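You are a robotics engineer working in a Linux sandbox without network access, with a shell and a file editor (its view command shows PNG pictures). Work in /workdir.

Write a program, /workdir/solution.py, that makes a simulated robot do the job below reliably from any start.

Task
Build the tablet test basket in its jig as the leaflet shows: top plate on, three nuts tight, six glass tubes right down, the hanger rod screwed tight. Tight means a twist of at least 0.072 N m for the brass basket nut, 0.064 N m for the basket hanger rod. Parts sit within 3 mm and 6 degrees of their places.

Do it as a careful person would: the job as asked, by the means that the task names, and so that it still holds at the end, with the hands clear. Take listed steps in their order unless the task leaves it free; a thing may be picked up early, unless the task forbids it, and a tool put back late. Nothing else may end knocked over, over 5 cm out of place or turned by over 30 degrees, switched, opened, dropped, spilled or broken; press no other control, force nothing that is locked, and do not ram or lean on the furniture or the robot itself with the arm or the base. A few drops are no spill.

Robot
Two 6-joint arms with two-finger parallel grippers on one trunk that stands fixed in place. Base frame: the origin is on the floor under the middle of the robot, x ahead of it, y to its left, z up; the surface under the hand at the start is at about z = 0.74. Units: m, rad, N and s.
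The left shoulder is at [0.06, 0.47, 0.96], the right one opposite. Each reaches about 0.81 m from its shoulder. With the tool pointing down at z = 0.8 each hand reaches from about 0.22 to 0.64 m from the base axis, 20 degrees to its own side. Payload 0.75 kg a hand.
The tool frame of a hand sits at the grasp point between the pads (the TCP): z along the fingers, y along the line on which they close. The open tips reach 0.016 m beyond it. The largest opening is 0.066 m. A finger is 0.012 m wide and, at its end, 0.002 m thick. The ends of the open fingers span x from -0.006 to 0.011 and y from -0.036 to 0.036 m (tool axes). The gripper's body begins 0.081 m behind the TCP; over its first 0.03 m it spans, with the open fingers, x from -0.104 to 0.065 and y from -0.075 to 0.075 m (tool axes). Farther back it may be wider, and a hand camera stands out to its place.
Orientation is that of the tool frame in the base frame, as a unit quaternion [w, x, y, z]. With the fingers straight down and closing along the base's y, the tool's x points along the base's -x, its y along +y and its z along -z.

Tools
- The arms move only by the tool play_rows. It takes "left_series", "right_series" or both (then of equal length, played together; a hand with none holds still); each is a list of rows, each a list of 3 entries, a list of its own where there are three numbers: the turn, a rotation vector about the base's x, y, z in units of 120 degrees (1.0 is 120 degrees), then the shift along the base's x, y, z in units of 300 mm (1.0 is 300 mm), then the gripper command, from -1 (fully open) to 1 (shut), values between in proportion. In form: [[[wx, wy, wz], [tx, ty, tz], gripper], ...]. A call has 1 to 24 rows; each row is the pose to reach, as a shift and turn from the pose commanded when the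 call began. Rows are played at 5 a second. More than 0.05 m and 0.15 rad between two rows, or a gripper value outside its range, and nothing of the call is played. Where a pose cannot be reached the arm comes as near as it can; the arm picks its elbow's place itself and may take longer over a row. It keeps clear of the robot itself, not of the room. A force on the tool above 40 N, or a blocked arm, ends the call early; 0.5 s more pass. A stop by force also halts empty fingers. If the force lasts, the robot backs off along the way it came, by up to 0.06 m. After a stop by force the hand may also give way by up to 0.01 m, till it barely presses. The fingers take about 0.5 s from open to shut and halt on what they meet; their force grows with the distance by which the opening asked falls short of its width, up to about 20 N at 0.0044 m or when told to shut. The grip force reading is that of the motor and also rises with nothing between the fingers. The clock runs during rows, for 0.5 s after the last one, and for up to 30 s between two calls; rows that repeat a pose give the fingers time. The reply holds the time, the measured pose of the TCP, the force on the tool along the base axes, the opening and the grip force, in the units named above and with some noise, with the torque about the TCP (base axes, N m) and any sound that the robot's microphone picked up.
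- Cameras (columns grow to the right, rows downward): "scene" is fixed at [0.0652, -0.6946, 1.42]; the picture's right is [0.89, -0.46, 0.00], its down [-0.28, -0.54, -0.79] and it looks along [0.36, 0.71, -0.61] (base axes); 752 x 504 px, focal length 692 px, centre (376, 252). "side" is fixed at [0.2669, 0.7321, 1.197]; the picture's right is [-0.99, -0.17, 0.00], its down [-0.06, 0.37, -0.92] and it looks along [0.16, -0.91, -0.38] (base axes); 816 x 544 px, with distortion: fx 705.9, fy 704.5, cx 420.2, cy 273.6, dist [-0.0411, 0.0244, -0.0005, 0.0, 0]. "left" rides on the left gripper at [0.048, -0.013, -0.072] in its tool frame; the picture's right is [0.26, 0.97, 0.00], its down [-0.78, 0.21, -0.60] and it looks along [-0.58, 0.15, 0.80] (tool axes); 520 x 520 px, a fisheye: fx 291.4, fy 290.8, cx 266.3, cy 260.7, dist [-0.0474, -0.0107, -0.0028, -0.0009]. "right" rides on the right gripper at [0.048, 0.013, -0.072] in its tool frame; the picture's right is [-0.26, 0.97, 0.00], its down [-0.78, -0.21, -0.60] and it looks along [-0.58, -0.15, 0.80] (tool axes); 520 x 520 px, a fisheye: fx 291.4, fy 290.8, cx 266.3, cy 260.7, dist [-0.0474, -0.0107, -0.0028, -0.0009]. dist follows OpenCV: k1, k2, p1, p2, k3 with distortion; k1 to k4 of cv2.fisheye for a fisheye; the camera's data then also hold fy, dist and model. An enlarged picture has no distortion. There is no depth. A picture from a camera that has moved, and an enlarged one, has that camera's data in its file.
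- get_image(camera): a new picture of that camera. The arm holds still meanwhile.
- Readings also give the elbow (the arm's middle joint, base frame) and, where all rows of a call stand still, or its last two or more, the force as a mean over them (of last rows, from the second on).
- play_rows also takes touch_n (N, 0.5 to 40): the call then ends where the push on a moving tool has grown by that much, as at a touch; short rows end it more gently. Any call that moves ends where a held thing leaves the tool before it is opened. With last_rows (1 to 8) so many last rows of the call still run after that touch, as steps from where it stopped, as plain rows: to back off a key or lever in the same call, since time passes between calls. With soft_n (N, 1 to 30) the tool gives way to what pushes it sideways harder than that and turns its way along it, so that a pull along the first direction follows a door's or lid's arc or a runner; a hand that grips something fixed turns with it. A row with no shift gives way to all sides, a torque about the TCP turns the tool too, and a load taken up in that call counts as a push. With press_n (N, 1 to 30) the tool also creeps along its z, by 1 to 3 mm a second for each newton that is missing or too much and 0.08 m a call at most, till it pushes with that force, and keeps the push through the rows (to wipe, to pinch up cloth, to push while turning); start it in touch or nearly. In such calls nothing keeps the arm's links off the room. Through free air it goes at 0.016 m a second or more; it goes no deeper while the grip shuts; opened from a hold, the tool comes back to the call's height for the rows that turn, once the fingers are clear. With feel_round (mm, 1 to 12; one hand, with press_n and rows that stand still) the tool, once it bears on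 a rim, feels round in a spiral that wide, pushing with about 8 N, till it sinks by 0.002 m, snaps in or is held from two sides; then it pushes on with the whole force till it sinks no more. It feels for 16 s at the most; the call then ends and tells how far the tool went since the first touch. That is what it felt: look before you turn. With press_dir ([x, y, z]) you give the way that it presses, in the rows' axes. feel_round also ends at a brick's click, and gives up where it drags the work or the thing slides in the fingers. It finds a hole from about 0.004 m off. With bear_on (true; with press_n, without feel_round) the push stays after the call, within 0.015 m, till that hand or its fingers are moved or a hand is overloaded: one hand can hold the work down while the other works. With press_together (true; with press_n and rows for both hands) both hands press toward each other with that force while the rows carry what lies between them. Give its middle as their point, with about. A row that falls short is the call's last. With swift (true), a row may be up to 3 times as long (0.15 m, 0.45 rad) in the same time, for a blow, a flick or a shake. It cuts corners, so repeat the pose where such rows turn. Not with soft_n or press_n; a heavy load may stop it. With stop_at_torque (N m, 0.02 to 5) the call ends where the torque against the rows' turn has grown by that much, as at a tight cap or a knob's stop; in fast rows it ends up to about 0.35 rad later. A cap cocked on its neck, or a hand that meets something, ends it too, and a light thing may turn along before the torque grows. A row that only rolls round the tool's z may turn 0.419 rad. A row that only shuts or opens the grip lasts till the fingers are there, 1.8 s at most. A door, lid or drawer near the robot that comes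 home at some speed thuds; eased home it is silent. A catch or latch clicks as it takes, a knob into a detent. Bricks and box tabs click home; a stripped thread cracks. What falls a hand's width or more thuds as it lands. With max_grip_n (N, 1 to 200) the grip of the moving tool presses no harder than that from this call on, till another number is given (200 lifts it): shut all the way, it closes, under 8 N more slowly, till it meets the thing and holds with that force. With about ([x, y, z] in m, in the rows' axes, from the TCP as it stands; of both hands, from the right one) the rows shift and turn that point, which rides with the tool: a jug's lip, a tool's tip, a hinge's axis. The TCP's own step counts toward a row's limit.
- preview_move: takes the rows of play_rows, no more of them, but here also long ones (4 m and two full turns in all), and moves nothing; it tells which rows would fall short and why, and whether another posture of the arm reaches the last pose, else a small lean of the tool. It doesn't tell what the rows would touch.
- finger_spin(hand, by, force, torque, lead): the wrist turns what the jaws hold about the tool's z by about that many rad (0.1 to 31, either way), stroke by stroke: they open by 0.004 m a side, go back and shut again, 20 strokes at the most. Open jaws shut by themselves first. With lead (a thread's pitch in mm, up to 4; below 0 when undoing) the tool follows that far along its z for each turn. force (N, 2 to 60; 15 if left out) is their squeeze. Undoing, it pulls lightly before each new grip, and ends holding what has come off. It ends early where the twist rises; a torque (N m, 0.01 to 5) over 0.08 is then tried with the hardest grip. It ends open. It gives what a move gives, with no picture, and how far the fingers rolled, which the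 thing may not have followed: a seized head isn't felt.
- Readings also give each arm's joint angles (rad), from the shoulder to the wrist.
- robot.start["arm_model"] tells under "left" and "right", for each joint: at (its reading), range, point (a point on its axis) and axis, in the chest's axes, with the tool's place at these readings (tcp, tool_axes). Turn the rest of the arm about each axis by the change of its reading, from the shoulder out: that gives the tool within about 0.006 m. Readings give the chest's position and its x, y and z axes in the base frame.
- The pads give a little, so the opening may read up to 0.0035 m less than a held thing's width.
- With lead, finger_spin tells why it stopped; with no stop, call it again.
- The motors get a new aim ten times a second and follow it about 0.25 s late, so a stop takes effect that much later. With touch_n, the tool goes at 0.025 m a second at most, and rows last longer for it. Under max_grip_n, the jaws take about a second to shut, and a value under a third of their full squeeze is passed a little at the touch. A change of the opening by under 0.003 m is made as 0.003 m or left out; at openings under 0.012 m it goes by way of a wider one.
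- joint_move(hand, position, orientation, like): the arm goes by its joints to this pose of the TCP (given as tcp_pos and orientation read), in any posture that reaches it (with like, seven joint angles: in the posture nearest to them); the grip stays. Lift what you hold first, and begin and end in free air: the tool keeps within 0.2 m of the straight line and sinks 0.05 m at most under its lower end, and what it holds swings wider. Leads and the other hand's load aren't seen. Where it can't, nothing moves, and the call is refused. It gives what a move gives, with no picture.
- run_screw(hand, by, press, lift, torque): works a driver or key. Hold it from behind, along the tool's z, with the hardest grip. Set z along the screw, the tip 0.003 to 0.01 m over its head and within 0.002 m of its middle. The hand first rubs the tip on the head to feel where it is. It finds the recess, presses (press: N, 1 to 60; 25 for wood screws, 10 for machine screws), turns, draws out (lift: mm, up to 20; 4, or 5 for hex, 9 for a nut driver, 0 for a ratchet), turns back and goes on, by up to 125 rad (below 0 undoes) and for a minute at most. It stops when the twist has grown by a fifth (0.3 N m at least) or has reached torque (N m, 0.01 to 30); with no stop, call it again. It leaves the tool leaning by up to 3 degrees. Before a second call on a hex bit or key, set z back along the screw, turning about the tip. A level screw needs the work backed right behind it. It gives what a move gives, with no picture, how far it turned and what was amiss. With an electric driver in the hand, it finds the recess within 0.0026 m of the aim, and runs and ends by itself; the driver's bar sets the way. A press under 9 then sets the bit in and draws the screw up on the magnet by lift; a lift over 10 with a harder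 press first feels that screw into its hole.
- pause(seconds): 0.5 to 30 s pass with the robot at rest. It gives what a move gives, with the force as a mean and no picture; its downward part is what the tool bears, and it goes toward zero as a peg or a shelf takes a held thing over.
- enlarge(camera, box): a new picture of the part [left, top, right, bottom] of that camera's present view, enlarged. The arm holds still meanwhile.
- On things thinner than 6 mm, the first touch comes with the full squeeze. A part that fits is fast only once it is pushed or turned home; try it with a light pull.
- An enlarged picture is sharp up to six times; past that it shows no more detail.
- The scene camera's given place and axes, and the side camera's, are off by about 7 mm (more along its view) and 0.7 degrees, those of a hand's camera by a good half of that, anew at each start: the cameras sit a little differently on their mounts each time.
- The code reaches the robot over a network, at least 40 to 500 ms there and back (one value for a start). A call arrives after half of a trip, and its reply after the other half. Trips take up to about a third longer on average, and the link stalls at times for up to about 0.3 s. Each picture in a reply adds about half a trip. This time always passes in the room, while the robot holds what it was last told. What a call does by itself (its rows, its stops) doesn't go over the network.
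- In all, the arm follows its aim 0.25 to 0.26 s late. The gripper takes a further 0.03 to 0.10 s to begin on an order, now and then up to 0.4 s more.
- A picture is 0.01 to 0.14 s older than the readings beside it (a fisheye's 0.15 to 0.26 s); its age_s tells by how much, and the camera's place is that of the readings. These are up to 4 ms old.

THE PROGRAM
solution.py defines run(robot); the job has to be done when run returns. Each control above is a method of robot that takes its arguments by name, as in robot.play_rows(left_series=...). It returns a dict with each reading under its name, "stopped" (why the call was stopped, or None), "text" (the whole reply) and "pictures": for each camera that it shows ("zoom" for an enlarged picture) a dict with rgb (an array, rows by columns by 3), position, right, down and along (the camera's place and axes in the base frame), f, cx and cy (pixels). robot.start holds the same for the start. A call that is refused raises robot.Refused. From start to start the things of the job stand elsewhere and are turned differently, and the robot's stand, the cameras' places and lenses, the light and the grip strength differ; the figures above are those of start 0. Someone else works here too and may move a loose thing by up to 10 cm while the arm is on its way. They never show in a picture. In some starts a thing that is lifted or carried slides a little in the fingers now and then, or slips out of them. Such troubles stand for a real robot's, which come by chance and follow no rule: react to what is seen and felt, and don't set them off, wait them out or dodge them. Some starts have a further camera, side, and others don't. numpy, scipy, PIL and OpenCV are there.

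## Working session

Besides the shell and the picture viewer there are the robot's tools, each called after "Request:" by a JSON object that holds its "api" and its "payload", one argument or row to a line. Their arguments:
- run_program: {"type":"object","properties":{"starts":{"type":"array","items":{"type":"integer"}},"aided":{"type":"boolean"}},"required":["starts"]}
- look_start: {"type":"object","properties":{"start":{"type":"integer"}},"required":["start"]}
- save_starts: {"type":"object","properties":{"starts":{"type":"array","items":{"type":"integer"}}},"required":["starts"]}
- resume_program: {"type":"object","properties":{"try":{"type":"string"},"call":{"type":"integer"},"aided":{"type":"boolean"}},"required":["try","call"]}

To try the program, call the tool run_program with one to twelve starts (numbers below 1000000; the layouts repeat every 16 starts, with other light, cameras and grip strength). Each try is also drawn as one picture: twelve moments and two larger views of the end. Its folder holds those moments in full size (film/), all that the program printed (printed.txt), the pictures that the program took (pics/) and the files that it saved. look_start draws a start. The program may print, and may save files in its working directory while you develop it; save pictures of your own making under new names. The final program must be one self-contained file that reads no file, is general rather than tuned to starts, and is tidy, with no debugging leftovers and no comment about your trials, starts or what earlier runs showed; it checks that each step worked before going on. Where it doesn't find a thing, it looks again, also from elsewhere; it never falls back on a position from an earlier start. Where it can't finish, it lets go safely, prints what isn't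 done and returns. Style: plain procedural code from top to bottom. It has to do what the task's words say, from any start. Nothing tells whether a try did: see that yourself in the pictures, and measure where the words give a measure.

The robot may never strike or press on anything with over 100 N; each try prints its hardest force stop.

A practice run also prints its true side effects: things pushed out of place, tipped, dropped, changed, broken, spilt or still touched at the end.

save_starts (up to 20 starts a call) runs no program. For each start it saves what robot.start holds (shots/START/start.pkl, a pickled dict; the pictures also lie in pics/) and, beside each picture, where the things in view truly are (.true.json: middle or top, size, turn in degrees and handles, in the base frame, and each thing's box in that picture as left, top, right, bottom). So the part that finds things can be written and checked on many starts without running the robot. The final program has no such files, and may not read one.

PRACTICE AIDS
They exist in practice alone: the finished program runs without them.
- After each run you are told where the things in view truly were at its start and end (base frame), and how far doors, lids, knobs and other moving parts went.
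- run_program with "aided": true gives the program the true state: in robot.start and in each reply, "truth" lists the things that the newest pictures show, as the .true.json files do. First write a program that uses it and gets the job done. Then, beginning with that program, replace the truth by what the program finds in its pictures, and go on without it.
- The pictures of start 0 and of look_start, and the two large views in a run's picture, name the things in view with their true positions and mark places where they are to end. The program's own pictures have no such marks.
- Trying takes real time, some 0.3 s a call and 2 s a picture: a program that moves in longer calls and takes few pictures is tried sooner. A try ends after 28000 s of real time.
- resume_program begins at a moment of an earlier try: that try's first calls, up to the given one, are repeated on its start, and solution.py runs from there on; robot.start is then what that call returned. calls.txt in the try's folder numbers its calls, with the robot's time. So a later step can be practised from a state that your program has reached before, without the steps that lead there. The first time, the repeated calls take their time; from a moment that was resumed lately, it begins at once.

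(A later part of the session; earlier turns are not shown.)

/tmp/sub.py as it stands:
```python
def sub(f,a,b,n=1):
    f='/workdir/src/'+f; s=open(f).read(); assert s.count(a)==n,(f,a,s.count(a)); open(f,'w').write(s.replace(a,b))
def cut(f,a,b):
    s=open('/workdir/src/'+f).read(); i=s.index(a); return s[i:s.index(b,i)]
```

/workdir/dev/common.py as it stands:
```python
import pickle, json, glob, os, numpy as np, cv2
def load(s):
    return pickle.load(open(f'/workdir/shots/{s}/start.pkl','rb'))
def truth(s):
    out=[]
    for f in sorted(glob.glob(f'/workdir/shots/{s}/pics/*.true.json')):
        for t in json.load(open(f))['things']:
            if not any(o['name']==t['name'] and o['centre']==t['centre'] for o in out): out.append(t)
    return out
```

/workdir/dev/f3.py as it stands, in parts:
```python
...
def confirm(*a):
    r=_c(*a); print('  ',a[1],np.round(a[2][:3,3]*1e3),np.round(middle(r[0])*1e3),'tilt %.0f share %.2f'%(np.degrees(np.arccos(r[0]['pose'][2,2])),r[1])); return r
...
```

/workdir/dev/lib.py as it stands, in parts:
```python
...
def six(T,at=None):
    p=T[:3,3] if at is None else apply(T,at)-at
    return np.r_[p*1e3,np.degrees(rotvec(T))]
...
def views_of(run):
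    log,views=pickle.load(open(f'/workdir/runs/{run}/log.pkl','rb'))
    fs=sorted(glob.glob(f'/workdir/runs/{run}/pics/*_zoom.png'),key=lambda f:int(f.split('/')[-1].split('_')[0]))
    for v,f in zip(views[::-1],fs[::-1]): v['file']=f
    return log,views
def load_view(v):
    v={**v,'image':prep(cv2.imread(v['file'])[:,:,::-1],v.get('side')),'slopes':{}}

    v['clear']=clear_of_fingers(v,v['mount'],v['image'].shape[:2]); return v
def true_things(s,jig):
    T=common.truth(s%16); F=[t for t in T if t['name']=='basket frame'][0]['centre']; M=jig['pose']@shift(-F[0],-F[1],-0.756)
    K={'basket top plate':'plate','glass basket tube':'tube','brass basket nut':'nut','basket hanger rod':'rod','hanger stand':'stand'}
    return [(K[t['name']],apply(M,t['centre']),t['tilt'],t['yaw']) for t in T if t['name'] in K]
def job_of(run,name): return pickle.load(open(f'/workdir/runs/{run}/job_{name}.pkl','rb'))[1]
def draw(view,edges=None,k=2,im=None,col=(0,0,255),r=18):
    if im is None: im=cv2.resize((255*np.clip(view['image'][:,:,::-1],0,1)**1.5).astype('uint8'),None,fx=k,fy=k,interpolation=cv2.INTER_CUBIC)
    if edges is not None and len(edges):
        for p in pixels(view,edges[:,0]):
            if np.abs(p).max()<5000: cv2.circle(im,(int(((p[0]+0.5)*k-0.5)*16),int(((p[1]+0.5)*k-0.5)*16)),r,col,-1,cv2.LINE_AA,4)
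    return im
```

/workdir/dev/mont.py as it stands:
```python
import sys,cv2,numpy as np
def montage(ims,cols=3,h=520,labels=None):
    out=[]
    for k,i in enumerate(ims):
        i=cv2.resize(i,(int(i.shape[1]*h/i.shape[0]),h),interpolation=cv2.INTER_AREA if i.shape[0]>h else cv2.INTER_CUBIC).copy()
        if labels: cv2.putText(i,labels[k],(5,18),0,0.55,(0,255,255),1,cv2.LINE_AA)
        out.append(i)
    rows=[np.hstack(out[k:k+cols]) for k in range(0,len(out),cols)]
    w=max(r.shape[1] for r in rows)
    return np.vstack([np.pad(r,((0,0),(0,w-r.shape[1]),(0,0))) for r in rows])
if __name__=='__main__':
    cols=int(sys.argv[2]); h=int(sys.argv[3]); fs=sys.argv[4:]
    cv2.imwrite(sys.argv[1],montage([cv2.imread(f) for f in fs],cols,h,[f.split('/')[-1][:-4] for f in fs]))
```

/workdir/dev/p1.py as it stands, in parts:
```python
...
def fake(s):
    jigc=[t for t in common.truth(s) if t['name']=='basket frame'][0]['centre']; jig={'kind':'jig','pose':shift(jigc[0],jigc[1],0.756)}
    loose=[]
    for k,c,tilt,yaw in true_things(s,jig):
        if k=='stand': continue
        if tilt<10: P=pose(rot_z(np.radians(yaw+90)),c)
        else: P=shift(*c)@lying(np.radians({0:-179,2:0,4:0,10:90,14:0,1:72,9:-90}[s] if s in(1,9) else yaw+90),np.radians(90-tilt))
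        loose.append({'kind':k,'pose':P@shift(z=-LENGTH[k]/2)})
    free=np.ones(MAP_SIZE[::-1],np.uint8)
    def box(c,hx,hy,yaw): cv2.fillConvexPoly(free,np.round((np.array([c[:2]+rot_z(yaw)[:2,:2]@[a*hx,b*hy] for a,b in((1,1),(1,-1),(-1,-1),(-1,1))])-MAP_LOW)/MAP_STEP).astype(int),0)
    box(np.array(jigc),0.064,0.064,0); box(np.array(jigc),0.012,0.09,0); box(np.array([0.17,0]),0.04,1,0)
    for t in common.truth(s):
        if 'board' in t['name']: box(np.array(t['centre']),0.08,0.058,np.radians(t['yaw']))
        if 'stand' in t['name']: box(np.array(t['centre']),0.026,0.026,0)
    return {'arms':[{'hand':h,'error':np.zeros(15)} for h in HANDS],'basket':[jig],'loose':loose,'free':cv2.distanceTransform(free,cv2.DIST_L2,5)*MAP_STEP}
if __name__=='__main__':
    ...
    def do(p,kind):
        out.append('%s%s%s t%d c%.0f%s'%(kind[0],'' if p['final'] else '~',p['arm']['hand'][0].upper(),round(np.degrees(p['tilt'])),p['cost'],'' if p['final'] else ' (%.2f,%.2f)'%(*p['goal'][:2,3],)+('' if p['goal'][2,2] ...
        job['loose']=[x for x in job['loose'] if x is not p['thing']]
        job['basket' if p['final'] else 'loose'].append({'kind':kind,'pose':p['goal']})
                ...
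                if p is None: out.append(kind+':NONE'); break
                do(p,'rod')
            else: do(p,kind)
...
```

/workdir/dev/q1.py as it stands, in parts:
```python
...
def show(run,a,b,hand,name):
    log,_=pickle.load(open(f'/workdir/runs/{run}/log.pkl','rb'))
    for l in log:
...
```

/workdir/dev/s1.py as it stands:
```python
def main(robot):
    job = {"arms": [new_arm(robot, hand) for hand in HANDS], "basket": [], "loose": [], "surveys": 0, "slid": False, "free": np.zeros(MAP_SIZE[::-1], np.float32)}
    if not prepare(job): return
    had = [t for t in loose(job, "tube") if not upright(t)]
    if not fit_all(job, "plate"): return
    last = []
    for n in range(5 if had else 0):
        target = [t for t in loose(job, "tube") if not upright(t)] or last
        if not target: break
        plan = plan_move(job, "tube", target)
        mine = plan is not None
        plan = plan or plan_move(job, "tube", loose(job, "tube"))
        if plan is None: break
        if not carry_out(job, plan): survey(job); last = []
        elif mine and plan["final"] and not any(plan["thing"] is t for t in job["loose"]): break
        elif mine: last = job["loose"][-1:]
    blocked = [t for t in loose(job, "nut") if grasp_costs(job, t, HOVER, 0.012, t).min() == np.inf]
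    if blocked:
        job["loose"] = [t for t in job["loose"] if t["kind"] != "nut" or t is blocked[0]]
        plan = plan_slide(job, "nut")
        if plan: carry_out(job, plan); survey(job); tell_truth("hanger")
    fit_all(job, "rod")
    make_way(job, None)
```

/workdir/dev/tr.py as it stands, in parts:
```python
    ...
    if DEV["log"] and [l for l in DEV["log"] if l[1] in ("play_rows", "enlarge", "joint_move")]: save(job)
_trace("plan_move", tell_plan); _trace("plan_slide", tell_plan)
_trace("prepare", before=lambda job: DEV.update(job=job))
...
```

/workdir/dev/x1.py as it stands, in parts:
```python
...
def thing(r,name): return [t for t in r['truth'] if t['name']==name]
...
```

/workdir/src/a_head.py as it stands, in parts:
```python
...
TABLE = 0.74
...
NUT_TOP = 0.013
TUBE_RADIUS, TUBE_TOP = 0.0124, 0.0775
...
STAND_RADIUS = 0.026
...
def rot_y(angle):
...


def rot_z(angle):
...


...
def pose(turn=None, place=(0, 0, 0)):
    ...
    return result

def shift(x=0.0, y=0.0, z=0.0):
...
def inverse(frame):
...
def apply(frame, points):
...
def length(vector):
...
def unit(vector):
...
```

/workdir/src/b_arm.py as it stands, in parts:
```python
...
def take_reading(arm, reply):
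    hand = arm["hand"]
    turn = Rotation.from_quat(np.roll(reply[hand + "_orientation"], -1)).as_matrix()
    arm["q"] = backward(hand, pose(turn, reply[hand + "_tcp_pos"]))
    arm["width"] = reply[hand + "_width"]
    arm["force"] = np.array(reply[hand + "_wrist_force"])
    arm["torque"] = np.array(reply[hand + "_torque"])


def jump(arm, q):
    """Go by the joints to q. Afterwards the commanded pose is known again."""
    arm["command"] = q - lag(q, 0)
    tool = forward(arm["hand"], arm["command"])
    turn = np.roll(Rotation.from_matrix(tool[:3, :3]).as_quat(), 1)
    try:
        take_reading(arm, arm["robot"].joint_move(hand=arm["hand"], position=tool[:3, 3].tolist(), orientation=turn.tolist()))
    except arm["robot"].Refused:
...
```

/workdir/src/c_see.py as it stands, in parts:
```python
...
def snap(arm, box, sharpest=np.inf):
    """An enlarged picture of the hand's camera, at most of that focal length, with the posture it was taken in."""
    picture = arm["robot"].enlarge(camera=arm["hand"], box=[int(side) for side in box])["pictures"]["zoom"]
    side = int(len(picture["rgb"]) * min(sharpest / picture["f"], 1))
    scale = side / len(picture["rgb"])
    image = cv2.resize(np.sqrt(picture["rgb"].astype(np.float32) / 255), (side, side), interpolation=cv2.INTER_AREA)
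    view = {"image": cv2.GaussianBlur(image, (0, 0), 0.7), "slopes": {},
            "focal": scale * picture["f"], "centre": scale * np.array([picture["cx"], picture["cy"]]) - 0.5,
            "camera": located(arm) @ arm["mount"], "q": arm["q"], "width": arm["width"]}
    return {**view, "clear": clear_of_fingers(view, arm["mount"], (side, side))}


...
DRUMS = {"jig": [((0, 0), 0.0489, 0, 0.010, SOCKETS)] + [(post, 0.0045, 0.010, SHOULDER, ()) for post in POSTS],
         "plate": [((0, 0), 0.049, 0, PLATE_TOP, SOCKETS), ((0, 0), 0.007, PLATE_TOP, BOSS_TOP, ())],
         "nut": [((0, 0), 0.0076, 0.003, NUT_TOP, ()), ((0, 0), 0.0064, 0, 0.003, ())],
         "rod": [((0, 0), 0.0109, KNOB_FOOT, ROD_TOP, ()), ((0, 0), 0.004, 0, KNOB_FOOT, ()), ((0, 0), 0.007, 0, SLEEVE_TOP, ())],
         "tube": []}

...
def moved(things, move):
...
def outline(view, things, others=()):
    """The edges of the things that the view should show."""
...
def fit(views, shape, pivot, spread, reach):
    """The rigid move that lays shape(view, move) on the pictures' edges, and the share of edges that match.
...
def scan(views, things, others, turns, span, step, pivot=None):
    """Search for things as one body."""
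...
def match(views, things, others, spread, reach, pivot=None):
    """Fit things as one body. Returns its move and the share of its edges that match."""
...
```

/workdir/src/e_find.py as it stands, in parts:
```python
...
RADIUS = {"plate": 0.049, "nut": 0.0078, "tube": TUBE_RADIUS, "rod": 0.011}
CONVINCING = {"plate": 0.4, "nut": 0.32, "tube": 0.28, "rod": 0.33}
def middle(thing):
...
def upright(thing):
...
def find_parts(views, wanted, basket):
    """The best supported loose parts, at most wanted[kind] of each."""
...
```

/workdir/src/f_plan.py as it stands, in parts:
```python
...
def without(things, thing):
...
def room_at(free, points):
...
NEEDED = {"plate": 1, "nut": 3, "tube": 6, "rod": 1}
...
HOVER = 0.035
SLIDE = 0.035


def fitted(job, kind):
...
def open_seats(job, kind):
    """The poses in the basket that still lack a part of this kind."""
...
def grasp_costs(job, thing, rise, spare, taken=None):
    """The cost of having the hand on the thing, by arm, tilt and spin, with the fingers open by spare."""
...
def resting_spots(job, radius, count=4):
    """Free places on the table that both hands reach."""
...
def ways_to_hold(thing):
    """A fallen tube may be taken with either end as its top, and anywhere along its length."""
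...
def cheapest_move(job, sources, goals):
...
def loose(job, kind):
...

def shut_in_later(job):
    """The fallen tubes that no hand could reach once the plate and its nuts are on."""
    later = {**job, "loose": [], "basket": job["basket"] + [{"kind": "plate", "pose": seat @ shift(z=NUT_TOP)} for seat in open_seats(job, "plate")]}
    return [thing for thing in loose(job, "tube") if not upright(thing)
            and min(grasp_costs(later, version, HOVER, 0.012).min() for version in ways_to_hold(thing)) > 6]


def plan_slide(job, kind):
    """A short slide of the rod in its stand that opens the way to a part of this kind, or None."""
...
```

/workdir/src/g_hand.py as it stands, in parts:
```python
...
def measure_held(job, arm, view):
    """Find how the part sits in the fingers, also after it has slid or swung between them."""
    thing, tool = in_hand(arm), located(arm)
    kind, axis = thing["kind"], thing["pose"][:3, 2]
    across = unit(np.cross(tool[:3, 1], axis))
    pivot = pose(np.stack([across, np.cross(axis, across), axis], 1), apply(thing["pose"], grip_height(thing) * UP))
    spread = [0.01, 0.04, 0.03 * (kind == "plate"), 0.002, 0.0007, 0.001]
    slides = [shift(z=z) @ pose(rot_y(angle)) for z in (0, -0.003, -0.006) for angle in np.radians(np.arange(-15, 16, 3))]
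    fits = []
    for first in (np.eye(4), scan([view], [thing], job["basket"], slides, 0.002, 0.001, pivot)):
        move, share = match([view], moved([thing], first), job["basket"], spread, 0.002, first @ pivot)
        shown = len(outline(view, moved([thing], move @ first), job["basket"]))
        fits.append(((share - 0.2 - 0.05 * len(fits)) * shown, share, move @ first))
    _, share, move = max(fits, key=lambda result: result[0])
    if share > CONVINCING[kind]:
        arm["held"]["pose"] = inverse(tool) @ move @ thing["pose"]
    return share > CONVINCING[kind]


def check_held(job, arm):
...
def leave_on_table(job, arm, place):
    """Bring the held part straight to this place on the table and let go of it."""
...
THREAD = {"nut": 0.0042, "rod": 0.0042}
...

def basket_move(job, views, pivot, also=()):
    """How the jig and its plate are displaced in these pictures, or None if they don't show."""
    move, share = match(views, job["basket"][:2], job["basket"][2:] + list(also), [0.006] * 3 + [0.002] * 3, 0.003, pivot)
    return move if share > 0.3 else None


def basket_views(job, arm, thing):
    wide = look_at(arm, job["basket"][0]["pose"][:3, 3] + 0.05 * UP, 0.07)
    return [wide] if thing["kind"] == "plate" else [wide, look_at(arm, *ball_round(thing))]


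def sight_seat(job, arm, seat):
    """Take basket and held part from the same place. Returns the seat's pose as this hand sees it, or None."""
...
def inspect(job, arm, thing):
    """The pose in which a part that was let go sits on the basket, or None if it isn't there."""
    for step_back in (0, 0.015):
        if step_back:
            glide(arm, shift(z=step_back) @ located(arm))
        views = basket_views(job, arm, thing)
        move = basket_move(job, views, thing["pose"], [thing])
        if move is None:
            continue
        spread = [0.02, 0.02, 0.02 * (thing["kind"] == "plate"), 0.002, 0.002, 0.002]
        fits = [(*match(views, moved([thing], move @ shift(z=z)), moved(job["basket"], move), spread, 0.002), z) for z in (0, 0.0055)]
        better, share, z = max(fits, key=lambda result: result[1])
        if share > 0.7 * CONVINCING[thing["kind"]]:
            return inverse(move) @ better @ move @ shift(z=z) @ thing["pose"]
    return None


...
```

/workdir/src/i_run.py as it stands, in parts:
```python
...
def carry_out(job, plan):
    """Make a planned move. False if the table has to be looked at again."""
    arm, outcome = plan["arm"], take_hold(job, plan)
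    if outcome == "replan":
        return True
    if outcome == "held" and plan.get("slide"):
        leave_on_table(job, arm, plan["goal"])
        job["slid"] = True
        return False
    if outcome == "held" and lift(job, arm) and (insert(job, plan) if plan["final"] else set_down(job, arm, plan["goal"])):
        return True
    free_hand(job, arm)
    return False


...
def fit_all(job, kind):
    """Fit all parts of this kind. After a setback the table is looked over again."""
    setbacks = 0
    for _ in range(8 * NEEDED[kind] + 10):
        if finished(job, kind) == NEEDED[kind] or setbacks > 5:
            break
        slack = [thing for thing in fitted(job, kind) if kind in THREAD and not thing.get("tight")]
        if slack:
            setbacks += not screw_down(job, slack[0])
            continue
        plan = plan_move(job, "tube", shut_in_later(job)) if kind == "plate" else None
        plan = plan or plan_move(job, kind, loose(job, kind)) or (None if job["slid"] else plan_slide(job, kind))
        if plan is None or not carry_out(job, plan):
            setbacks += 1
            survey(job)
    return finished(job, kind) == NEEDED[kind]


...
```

```bash
cd /workdir/dev; cat > b1.py <<'E'
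exec(open('lib.py').read())
DRUMS['well']=[((0,0),0.0143,0,TUBE_TOP,())]
res={}
for run in sys.argv[1:]:
    log,views=views_of(run); byn={v['n']:v for v in views}
    for l in log:
        if l[1]=='match' and l[3][0][0]['kind']=='jig' and len(l[3][0])==2:
            V=[load_view(byn[n]) for n in l[2]]; bodies=V[0]['things'][:2]; others=l[3][1]
            nt=sum(o['kind']=='tube' for o in others)
            if nt<3 or l[0]%2: continue
            piv=bodies[1]['pose']@shift(z=0.01); sp=[0.006]*3+[0.002]*3
            m0,s0=match(V,bodies,others,sp,0.003,piv)
            o2=[{**o,'kind':'well'} if o['kind']=='tube' and o['pose'][2,3]<0.765 else o for o in others]
            m1,s1=match(V,bodies,o2,sp,0.003,piv)
            f=scan(V,bodies,o2,[shift(z=z) for z in (-0.002,0,0.002)],0.004,0.001); m2,s2=match(V,moved(bodies,f),o2,sp,0.0015,f@piv); m2=m2@f
            d=lambda a,b: length(apply(a,piv[:3,3])-apply(b,piv[:3,3]))*1e3
            res.setdefault(nt,[]).append((s0,s1,s2,d(m0,m1),d(m1,m2),d(m2,np.eye(4))))
            if d(m1,m2)>0.7 or s1<0.4: print(run,l[0],nt,np.array(res[nt][-1]))
for k,r in sorted(res.items()):
    r=np.array(r); print(k,len(r),'min',r.min(0)[:3],'med',np.median(r,0),'max',r.max(0)[3:])
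E
time python3 b1.py 024_start{13,21,24,25,30,18}
```

```text
024_start24 382 4 [0.33 0.4  0.4  0.15 0.64 0.25]
024_start25 588 6 [0.38 0.52 0.65 1.13 1.56 1.17]
024_start25 592 6 [0.24 0.39 0.39 1.31 0.1  1.48]
3 10 min [0.41 0.47 0.48] med [0.51 0.57 0.57 0.08 0.01 0.95] max [0.5  0.35 1.56]
4 7 min [0.33 0.4  0.4 ] med [0.46 0.56 0.56 0.15 0.09 0.82] max [0.38 0.64 1.94]
5 7 min [0.29 0.4  0.41] med [0.43 0.56 0.55 0.11 0.01 0.8 ] max [1.6  0.59 1.51]
6 23 min [0.24 0.39 0.39] med [0.38 0.61 0.62 0.4  0.02 0.93] max [1.31 1.56 2.35]
real	0m22.102s
user	0m21.546s
sys	0m0.643s
```

```bash
cd /workdir/dev; cat > b2.py <<'E'
exec(open('lib.py').read())
DRUMS['well']=[((0,0),0.0143,0,TUBE_TOP,())]; ims=[]
for a in sys.argv[1:]:
    run,n=a.split(':'); log,views=views_of(run); byn={v['n']:v for v in views}
    l=[l for l in log if l[1]=='match' and l[3][0][0]['kind']=='jig' and l[0]==int(n)][0]
    V=[load_view(byn[n]) for n in l[2]]; bodies=V[0]['things'][:2]; others=l[3][1]
    piv=bodies[1]['pose']@shift(z=0.01); sp=[0.006]*3+[0.002]*3
    o2=[{**o,'kind':'well'} if o['kind']=='tube' and o['pose'][2,3]<0.765 else o for o in others]
    f=scan(V,bodies,o2,[shift(z=z) for z in (-0.002,0,0.002)],0.004,0.001); m2,s2=match(V,moved(bodies,f),o2,sp,0.0015,f@piv); m2=m2@f
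    print(a,s2,six(inverse(bodies[0]['pose'])@bodies[1]['pose']))
    v=V[0]; k=720/len(v['image']); ims.append(cv2.resize(draw(v,outline(v,moved(bodies,m2),o2),k),(720,720)))
cv2.imwrite('a.png',np.hstack(ims))
E
python3 b2.py 024_start25:592 024_start24:382 024_start25:588
```

```text
024_start25:592 0.3893129770992366 [  0.49  -0.88  62.     0.     0.   119.87]
024_start24:382 0.40322903161413737 [  0.3   -0.37  62.     0.     0.   120.  ]
024_start25:588 0.6474527872426703 [  0.49  -0.88  62.     0.     0.   119.87]
```

View /workdir/dev/a.png

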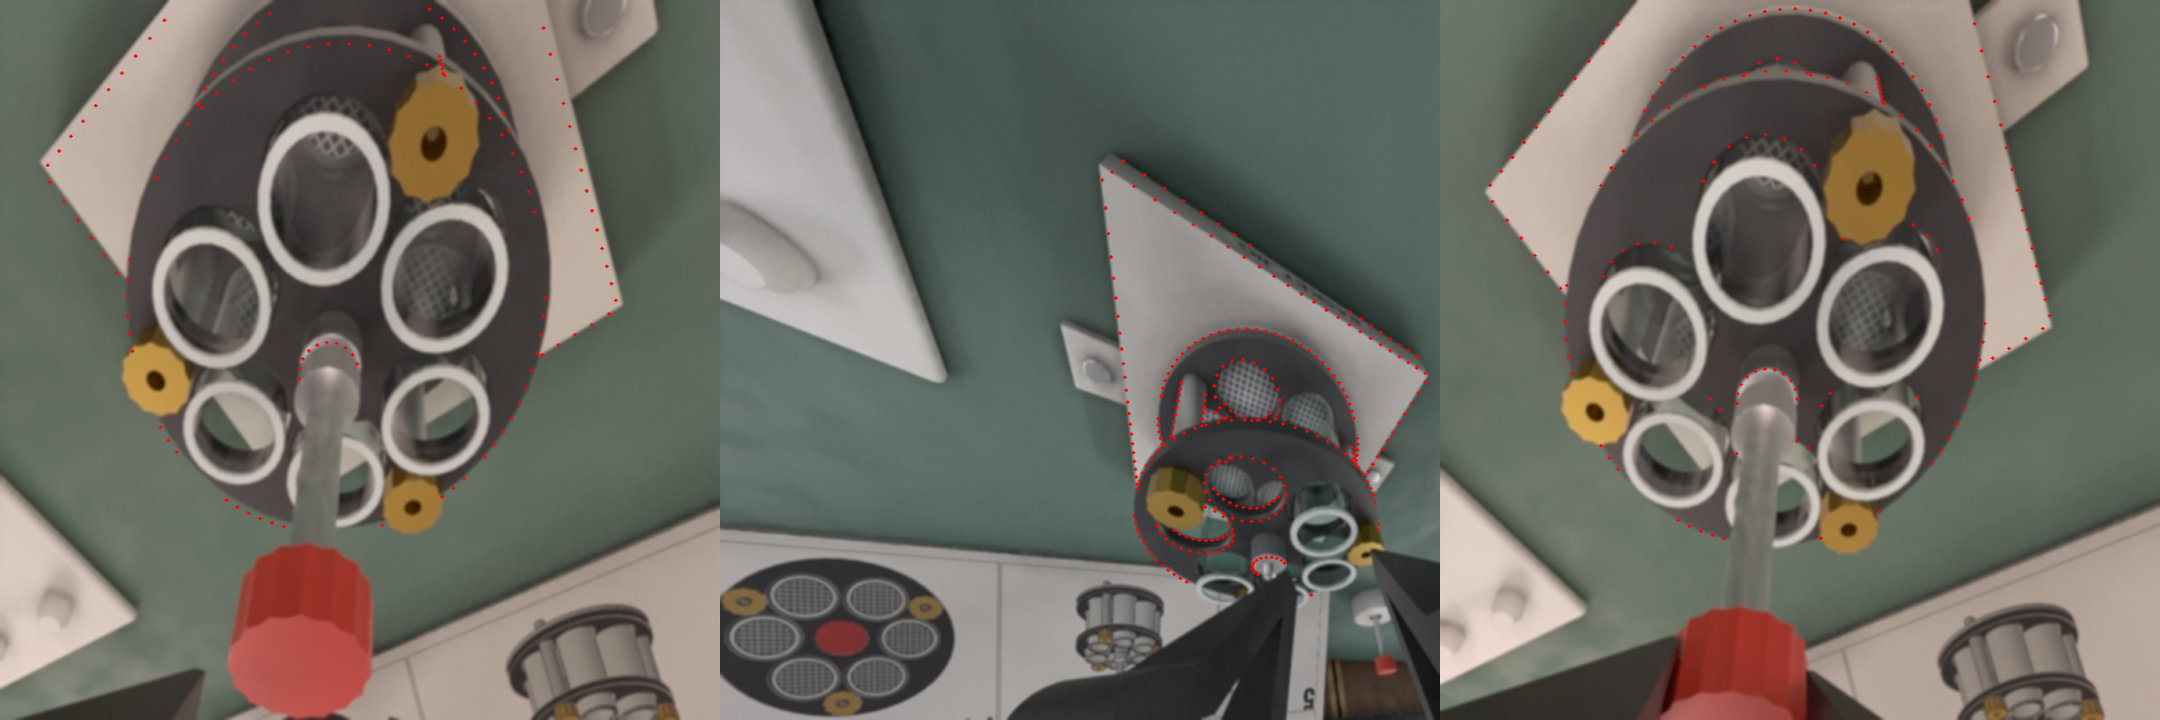

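```bash
cd /workdir/dev; cat > b3.py <<'E'
exec(open('lib.py').read())
DRUMS['well']=[((0,0),0.0143,0,TUBE_TOP,())]
for run in sys.argv[1:]:
    log,views=views_of(run); byn={v['n']:v for v in views}; R=[]; bad=[]
    for l in log:
        if l[1]=='match' and l[3][0][0]['kind']=='jig' and len(l[3][0])==2 and len(l[2])==2:
            V=[load_view(byn[n]) for n in l[2]]; bodies=l[3][0]; others=l[3][1]
            piv=bodies[1]['pose']@shift(z=0.01); sp=[0.002]*3+[0.002]*3
            o2=[{**o,'kind':'well'} if o['kind']=='tube' and o['pose'][2,3]<0.765 else o for o in others]
            F=[match([v],bodies,o2,sp,0.003,piv) for v in V]
            J=[json.load(open(v['file'][:-3]+'json')) for v in V]
            d=(apply(F[0][0],piv[:3,3])-apply(F[1][0],piv[:3,3]))*1e3
            dj=(np.array(J[1]['position'])-J[0]['position'])*1e3
            R.append(length(d))
            if length(d)>0.8 and min(F[0][1],F[1][1])>0.45: bad.append((l[0],np.round(d,1),np.round(dj,1),J[0].get('age_s'),'held' if V[0]['held'] else ''))
    print(run,len(R),np.percentile(R,[50,75,90,100]))
    for b in bad[:7]: print('    ',*b)
E
time python3 b3.py 024_start{25,21,24,19}; grep -E "^(589|590|591|592|593) " ../runs/024_start25/calls.txt;  cat ../runs/024_start25/pics/$(ls ../runs/024_start25/pics | grep zoom.json | tail -1) | tr -d ' \n'
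```

```text
024_start25 31 [0.65 1.12 1.86 2.71]
     182 [ 0.4 -0.4  1.1] [0. 0. 0.] 0.183 held
     190 [-0.6 -0.1  0.9] [0. 0. 0.] 0.183 
     255 [-0.1  0.   0.9] [0.1 0.  0.1] 0.159 held
     261 [-0.5  0.5  0.8] [0. 0. 0.] 0.178 held
     265 [-0.8  0.9 -0.9] [0.  0.1 0.2] 0.163 
     366 [-0.   0.2  0.9] [0.  0.  0.1] 0.152 
     455 [ 1.3 -1.4  0.1] [ 0.3 -0.4  0.1] 0.173 held
024_start21 33 [0.33 0.53 1.   1.97]
     321 [-0.8  1.8  0.3] [0.  0.1 0.1] 0.196 
     371 [-1.   0.4 -0. ] [-0.1  0.   0. ] 0.235 
     450 [ 0.1 -0.7  0.5] [ 0.   0.  -0.1] 0.197 held
024_start24 33 [0.39 0.66 1.17 1.75]
     167 [-0.1 -0.1 -0.9] [-0.1  0.1  0. ] 0.221 
     382 [-0.5 -0.6 -1. ] [ 0.   0.  -0.1] 0.239 
     411 [-0.6 -0.9 -1.4] [0. 0. 0.] 0.233 
     435 [-0.8  0.3  1.4] [0.  0.  0.1] 0.196 held
     461 [-0.7  0.6 -0. ] [-0.1  0.   0. ] 0.216 held
024_start19 32 [0.41 0.66 0.99 1.5 ]
     129 [-0.5  0.5  1.3] [-0.1  0.   0. ] 0.229 held
     139 [-0.3  0.2  0.8] [0. 0. 0.] 0.208 
     143 [-0.1  0.1  0.8] [0.1 0.  0.1] 0.234 
     325 [-0.   1.5 -0. ] [0.  0.1 0.1] 0.229 
     352 [-0.3  0.9  0.4] [0.  0.6 0.1] 0.203 
     379 [-1.   0.1  0.9] [0.  0.1 0. ] 0.204 
589 1179.7 s play_rows
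590 1181.6 s play_rows
591 1181.7 s enlarge
592 1181.8 s enlarge
593 1183.8 s play_rows
{"position":[0.3742,0.4713,1.0693],"right":[-0.0291,0.9981,-0.0547],"down":[0.5726,0.0615,0.8175],"along":[0.8192,-0.0076,-0.5733],"f":509.6,"cx":96.0,"cy":547.6,"age_s":0.18}
real	0m18.089s
user	0m17.387s
sys	0m0.700s
```

```bash
cd /workdir/src; python3 - <<'E'
exec(open('/tmp/sub.py').read())
sub('b_arm.py','''    arm["torque"] = np.array(reply[hand + "_torque"])
''','''    arm["torque"] = np.array(reply[hand + "_torque"])
    arm["rested"] = False


def come_to_rest(arm):
    """Pictures are older than the readings, so the arm has to stand still a little before one is taken."""
    if not arm["rested"]:
        take_reading(arm, arm["robot"].pause(seconds=0.5))
        arm["rested"] = True
''')
sub('c_see.py','''    picture = arm["robot"].enlarge(''','''    come_to_rest(arm)
    picture = arm["robot"].enlarge(''')
sub('c_see.py','''         "tube": []}''','''         "tube": [], "fitted tube": [((0, 0), 0.0143, 0, TUBE_TOP, ())]}''')
sub('g_hand.py',cut('g_hand.py','def basket_move','def basket_views'),'''def basket_move(job, views, pivot, also=()):
    """How the jig and its plate are displaced in these pictures, or None if they don't show."""
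    bodies, others, fits = job["basket"][:2], job["basket"][2:] + list(also), []
    others = [{**thing, "kind": "fitted tube"} if thing["kind"] == "tube" and thing["pose"][2, 3] < TABLE + 0.03 else thing for thing in others]
    for first in (np.eye(4), scan(views, bodies, others, [shift(z=z) for z in (-0.002, 0, 0.002)], 0.004, 0.001)):
        move, share = match(views, moved(bodies, first), others, [0.006] * 3 + [0.002] * 3, 0.002, first @ pivot)
        fits.append((share, move @ first))
    share, move = max(fits, key=lambda result: result[0])
    return move if share > 0.3 else None


''')
sub('g_hand.py','''better, share, z = max(fits, key=lambda result: result[1])''','''better, share, z = max(fits, key=lambda result: result[1] - 15 * result[2])''')
sub('g_hand.py',cut('g_hand.py','    spread = [0.01, 0.04, 0.03 *','    _, share, move = max'),'''    spread = [0.01, 0.04, 0.03 * (kind == "plate"), 0.002, 0.0007, 0.001]
    small = [shift(z=z) @ pose(rot_y(angle)) for z in (0, -0.003, -0.006) for angle in np.radians(np.arange(-15, 16, 3))]
    large = [shift(z=z) @ pose(rot_y(angle) @ rot_z(spin)) for z in np.arange(-0.008, 0.003, 0.002)
             for angle in np.radians(np.arange(-30, 31, 3)) for spin in ((-0.1, 0, 0.1) if kind == "plate" else (0,))]
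    fits = []
    for slides, span in (([np.eye(4)], 0), (small, 0.002), (large, 0.005)):
        first = scan([view], [thing], job["basket"], slides, span, 0.001, pivot)
        move, share = match([view], moved([thing], first), job["basket"], spread, 0.002, first @ pivot)
        shown = len(outline(view, moved([thing], move @ first), job["basket"]))
        fits.append(((share - 0.2 - 0.05 * len(fits)) * shown, share, move @ first))
        if len(fits) > 1 and max(fit[1] for fit in fits) > CONVINCING[kind] + 0.1:
            break
''')
E
cd ../dev; cat > h1.py <<'E'
exec(open('lib.py').read())
run=sys.argv[1]; log,views=views_of(run); ims=[]
_m=match
def match(*a,**k):
    r=_m(*a,**k); S.append(round(float(r[1]),2)); return r
for n in map(int,sys.argv[2:]):
    v=load_view([v for v in views if v['n']==n][0]); basket=[t for t in v['things'] if length(t['pose'][:2,3]-v['things'][0]['pose'][:2,3])<0.05]
    arm={'hand':v['hand'],'held':dict(v['held'])}; located=lambda arm,q=None: v['tool']; S=[]; t=time.time()
    ok=measure_held({'basket':basket},arm,v); P=v['tool']@arm['held']['pose']
    print('  ',v['n'],ok,S,six(inverse(v['held']['pose'])@arm['held']['pose']),'%.1fs'%(time.time()-t))
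    k=720/len(v['image']); ims.append(cv2.resize(draw(v,outline(v,[{**arm['held'],'pose':P}],basket),k),(720,720)))
cv2.imwrite('a.png',np.hstack(ims[:3]))
E
python3 h1.py 024_start16 110 112 114 116; python3 h1.py 023_start25 176 178 181
```

```text
   110 True [0.17, 0.22, 0.74] [ 0.1  -0.08 -3.7  -0.22 -0.22 -5.33] 0.9s
   112 True [0.17, 0.25, 0.73] [ 0.09 -0.1  -3.75 -0.26 -0.06 -5.3 ] 0.9s
   114 True [0.19, 0.23, 0.72] [ 0.04 -0.08 -3.71 -0.18  0.12 -5.37] 0.9s
   116 True [0.17, 0.22, 0.63] [ 0.1  -0.02 -3.87  0.2   0.22 -5.29] 0.9s
   176 True [0.25, 0.25, 0.53] [ 0.05  0.04  0.22 -0.78 -0.49 -5.35] 0.8s
   178 True [0.24, 0.22, 0.52] [ 0.06  0.04  0.2  -0.73 -0.48 -5.44] 0.8s
   181 True [0.28, 0.33, 0.6] [ 0.    0.11  0.26 -0.6  -0.43 -5.48] 0.9s
```

```bash
cd /workdir/src; python3 - <<'E'
exec(open('/tmp/sub.py').read())
s=open('f_plan.py').read()
s=s[:s.index('def shut_in_later')]+'''def access(job, thing):
    """The cost of the best grasp on a loose part."""
    return min(grasp_costs(job, version, HOVER, 0.012, thing).min() for version in ways_to_hold(thing))


def shut_in_later(job):
    """The fallen tubes that no hand could reach once the plate and its nuts are on."""
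    later = {**job, "loose": [], "basket": job["basket"] + [{"kind": "plate", "pose": seat @ shift(z=NUT_TOP)} for seat in open_seats(job, "plate")]}
    return [thing for thing in loose(job, "tube") if not upright(thing) and access(later, thing) > AWKWARD]


def stand_places(job, rod):
    """Where the rod can be slid in its stand, which never gets farther than SLIDE from its own place."""
    places = []
    for way in [SLIDE * rot_z(angle)[:, 0] - job["slid"] for angle in np.radians(np.arange(0, 360, 30))]:
        place = shift(*way) @ rod["pose"]
        front = place[:3, 3] + np.array([0.02 * rot_z(angle) @ unit(way) for angle in (-0.9, 0, 0.9)])
        track = np.linspace(rod["pose"][:3, 3], place[:3, 3], 6)
        gaps = [np.linalg.norm((track - middle(thing))[:, :2], axis=1).min() - RADIUS[thing["kind"]] for thing in without(job["loose"], rod)]
        if length(way) > 0.025 and room_at(job["free"], front).min() > 0.012 and min(gaps, default=1) > STAND_RADIUS + 0.008:
            places.append(place)
    return places


def plan_clearing(job, kind):
    """The move of a standing part that opens the way to a part of this kind, or None."""
    blocked, best = [thing for thing in loose(job, kind) if access(job, thing) > AWKWARD], {"cost": np.inf}
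    for other in filter(upright, job["loose"]):
        rest = without(job["loose"], other)
        freed = [thing for thing in without(blocked, other)
                 if length(middle(thing) - middle(other)) < 0.2 and access({**job, "loose": rest}, thing) < access(job, thing) - 1]
        goals = []
        for place in [] if not freed else stand_places(job, other) if other["kind"] == "rod" else resting_spots(job, RADIUS[other["kind"]]):
            goal = {"kind": other["kind"], "pose": place}
            trial = {**job, "loose": rest + [goal]}
            costs = np.array([access(trial, thing) for thing in freed])
            goals.append((goal, grasp_costs(trial, goal, HOVER, 0.012, goal), 1 + costs.min() + np.minimum(costs, 10).mean()))
        if goals:
            plan = cheapest_move(job, [(other, other, grasp_costs(job, other, HOVER, 0.012, other))], goals)
            best = min(best, {**plan, "slide": other["kind"] == "rod"}, key=lambda entry: entry["cost"])
    return best if best["cost"] < np.inf else None
'''
s=s.replace('SLIDE = 0.035\n','SLIDE = 0.035\nAWKWARD = 6\n')
open('f_plan.py','w').write(s)
sub('i_run.py','''        leave_on_table(job, arm, plan["goal"])
        job["slid"] = True
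''','''        job["slid"] += (plan["goal"] - plan["thing"]["pose"])[:3, 3] * [1, 1, 0]
        leave_on_table(job, arm, plan["goal"])
''')
sub('i_run.py','''(None if job["slid"] else plan_slide(job, kind))''','''plan_clearing(job, kind)''')
sub('i_run.py','''"slid": False''','''"slid": np.zeros(3)''')
E
cd ../dev; sed -i 's/plan_slide/plan_clearing/g' tr.py p1.py s1.py; python3 - <<'E'
s=open('/workdir/dev/p1.py').read()
s=s.replace("'loose':loose,","'loose':loose,'slid':np.zeros(3),").replace("do(p,'rod')","job['slid']+=(p['goal']-p['thing']['pose'])[:3,3]*p['slide']; do(p,p['thing']['kind'])")
open('/workdir/dev/p1.py','w').write(s)
E
cat > p4.py <<'E'
exec(open('lib.py').read())
def show(p): print(p and (p['thing']['kind'],np.round(middle(p['thing'])*1e3),p['arm']['hand'],np.round(p['goal'][:3,3]*1e3),round(p['cost'],1),p.get('slide'),p['final']))
job=job_of('024_start16',277); job['slid']=np.zeros(3); t=time.time(); print([(np.round(middle(n)*1e3),access(job,n)) for n in loose(job,'nut')]); show(plan_clearing(job,'nut')); print(time.time()-t)
job=job_of('024_start16',363); job['slid']=np.array([0,0.035,0]); print([(np.round(middle(n)*1e3),access(job,n)) for n in loose(job,'nut')]); show(plan_clearing(job,'nut'))
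E
python3 p4.py
cat > f4.py <<'E'
exec(open('lib.py').read())
for a in sys.argv[1:]:
    run,lo,hi=a.split(':'); log,views=views_of(run)
    V=[load_view(v) for v in views if int(lo)<v['n']<=int(hi)][-36:]; basket=[t for t in V[0]['things'] if length(t['pose'][:2,3]-V[0]['things'][0]['pose'][:2,3])<0.05]
    for kind in NEEDED:
        out=[]
        for seat in open_seats({'basket':basket[:1]},kind):
            there=[t for t in basket if t['kind']==kind and length(t['pose'][:2,3]-seat[:2,3])<0.005]
            th,sh=confirm(V,kind,seat@shift(z=THREAD.get(kind,0)),0.001,[np.eye(4)],[t for t in basket if not any(t is x for x in there)])
            out.append('%s%.2f(%.0f)'%('+' if there else '-',sh,1e3*length(th['pose'][:3,3]-seat[:3,3])))
        print(a,kind,*out)
E
python3 f4.py 024_start25:597:652 023_start16:522:577 023_start25:626:682 024_start16:410:465 024_start18:121:176 023_start18:542:597
```

```text
[(array([585.,  80., 746.]), np.float64(inf)), (array([603., 156., 747.]), np.float64(inf))]
('rod', array([543., 147., 790.]), 'left', array([525., 177., 745.]), np.float64(8.2), True, np.False_)
6.8001110553741455
[(array([603., 156., 746.]), np.float64(inf))]
('rod', array([540., 180., 789.]), 'left', array([505., 145., 744.]), np.float64(3.2), True, np.False_)
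024_start25:597:652 plate +0.31(2)
024_start25:597:652 nut +0.50(3) +0.41(3) +0.63(3)
024_start25:597:652 tube +0.34(2) +0.41(2) +0.35(2) +0.47(2) +0.49(2) +0.44(3)
024_start25:597:652 rod -0.62(6)
023_start16:522:577 plate +0.48(1)
023_start16:522:577 nut +0.18(4) +0.56(1) +0.64(0)
023_start16:522:577 tube +0.50(1) -0.11(2) +0.52(1) +0.55(1) +0.57(1) +0.58(1)
023_start16:522:577 rod -0.12(5)
023_start25:626:682 plate +0.33(2)
023_start25:626:682 nut +0.17(5) +0.51(2) +0.53(3)
023_start25:626:682 tube +0.45(2) +0.46(2) +0.42(2) +0.48(2) -0.11(1) +0.49(2)
023_start25:626:682 rod -0.12(2)
024_start16:410:465 plate +0.62(1)
024_start16:410:465 nut +0.65(1) +0.57(0) -0.09(5)
024_start16:410:465 tube -0.11(1) -0.09(1) -0.14(1) -0.14(1) -0.10(1) -0.10(1)
024_start16:410:465 rod -0.06(5)
024_start18:121:176 plate -0.06(1)
024_start18:121:176 nut -0.02(5) -0.03(4) -0.13(4)
024_start18:121:176 tube -0.12(1) -0.07(2) -0.12(2) -0.15(2) -0.10(2) -0.10(2)
024_start18:121:176 rod -0.06(5)
023_start18:542:597 plate +0.41(1)
023_start18:542:597 nut +0.16(4) +0.56(1) +0.61(1)
023_start18:542:597 tube +0.45(1) +0.47(1) +0.43(0) +0.47(0) +0.45(0) +0.47(0)
023_start18:542:597 rod -0.10(4)
```

```bash
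cd /workdir/dev; cat > f5.py <<'E'
exec(open('lib.py').read())
_c=confirm; R=[]
def confirm(*a):
    r=_c(*a); R.append(r); return r
for run in sys.argv[1:]:
    log,views=views_of(run); s=int(run.split('start')[1])
    n=int([l for l in open(f'../runs/{run}/dev.txt') if 'survey' in l][0][1:].split()[0])
    V=[load_view(v) for v in views if v['n']<=n][-36:]; basket=V[-1]['things'][:1]; R.clear()
    T=[t for t in true_things(s,basket[0]) if t[0]!='stand']
    for k in NEEDED: NEEDED[k]=9
    find_parts(V,NEEDED,basket)
    out={}
    for i,(k,c,tilt,yaw) in enumerate(T):
        b=max([sh for th,sh in R if th['kind']==k and length(middle(th)-c)<0.008 and upright(th)==(tilt<10)],default=0)
        out.setdefault(k+('' if tilt<10 else 'L'),[[],[]])[0].append(b)
    for th,sh in R:
        near=[t for t in T if t[0]==th['kind'] and length(middle(th)-t[1])<0.02]
        if not near: out.setdefault(th['kind']+('' if upright(th) else 'L'),[[],[]])[1].append(sh)
        elif th['kind']=='nut' and not upright(th): out.setdefault('nutAsL',[[],[]])[1].append(sh)
    print(run[2:],' '.join('%s %s/%.2f'%(k,'%.2f'%min(a) if a else '-',max(b,default=0)) for k,(a,b) in sorted(out.items())),flush=True)
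E
(python3 f5.py 024_start{13,16,18,19,21,22,24,25} > /tmp/o1.txt 2>&1 & python3 f5.py 024_start{30,31} 023_start{17,26,27} 022_start{4,9,14} > /tmp/o2.txt 2>&1; wait); cat /tmp/o1.txt /tmp/o2.txt
```

```text
4_start13 nut 0.75/0.24 nutAsL -/0.36 nutL -/0.43 plate 0.69/0.05 rod 0.48/0.20 rodL -/0.23 tube 0.51/0.18 tubeL -/0.24
4_start16 nut 0.44/0.23 nutAsL -/0.29 nutL -/0.35 plate 0.62/0.00 rod 0.46/0.16 rodL -/0.27 tube 0.66/0.22 tubeL 0.78/0.29
4_start18 nut 0.59/0.21 nutAsL -/0.34 nutL -/0.45 plate 0.59/0.00 rod 0.40/0.14 rodL -/0.28 tube 0.43/0.20 tubeL 0.60/0.20
4_start19 nut 0.71/0.27 nutAsL -/0.36 nutL -/0.38 plate 0.65/0.07 rod 0.47/0.18 rodL -/0.22 tube 0.39/0.19 tubeL -/0.22
4_start21 nut 0.69/0.28 nutAsL -/0.29 nutL -/0.59 plate 0.69/0.00 rod 0.51/0.20 rodL -/0.23 tube 0.42/0.18 tubeL -/0.22
4_start22 nut 0.61/0.25 nutAsL -/0.33 nutL -/0.28 plate 0.56/0.00 rod 0.44/0.12 rodL -/0.17 tube 0.49/0.18 tubeL -/0.18
4_start24 nut 0.65/0.21 nutAsL -/0.30 nutL -/0.51 plate 0.60/0.00 rod 0.58/0.15 rodL -/0.26 tube 0.45/0.14 tubeL -/0.23
4_start25 nut 0.38/0.16 nutAsL -/0.33 nutL -/0.29 plate 0.36/0.10 rod 0.41/0.14 rodL -/0.24 tube 0.50/0.17 tubeL 0.49/0.18
4_start30 nut 0.60/0.17 nutAsL -/0.28 nutL -/0.32 plate 0.63/0.06 rod 0.46/0.12 rodL -/0.25 tube 0.51/0.16 tubeL 0.49/0.23
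4_start31 nut 0.53/0.25 nutAsL -/0.19 nutL -/0.46 plate 0.64/0.00 rod 0.51/0.17 rodL -/0.27 tube 0.53/0.21 tubeL -/0.22
3_start17 nut 0.62/0.26 nutAsL -/0.35 nutL -/0.45 plate 0.53/0.00 rod 0.53/0.15 rodL -/0.25 tube 0.40/0.19 tubeL 0.52/0.20
3_start26 nut 0.80/0.26 nutAsL -/0.40 nutL -/0.45 plate 0.63/0.07 rod 0.58/0.21 rodL -/0.32 tube 0.46/0.18 tubeL 0.65/0.21
3_start27 nut 0.74/0.25 nutAsL -/0.34 nutL -/0.45 plate 0.78/0.00 rod 0.58/0.14 rodL -/0.24 tube 0.39/0.15 tubeL -/0.20
2_start4 nut 0.36/0.23 nutAsL -/0.27 nutL -/0.43 plate 0.41/0.00 rod 0.38/0.19 rodL -/0.26 tube 0.48/0.16 tubeL 0.67/0.23
2_start9 nut 0.34/0.15 nutAsL -/0.32 nutL -/0.27 plate 0.42/0.00 rod 0.41/0.13 rodL -/0.26 tube 0.53/0.21 tubeL 0.52/0.22
2_start14 nut 0.49/0.16 nutAsL -/0.30 nutL -/0.33 plate 0.56/0.00 rod 0.30/0.11 rodL -/0.22 tube 0.58/0.19 tubeL 0.44/0.18
```

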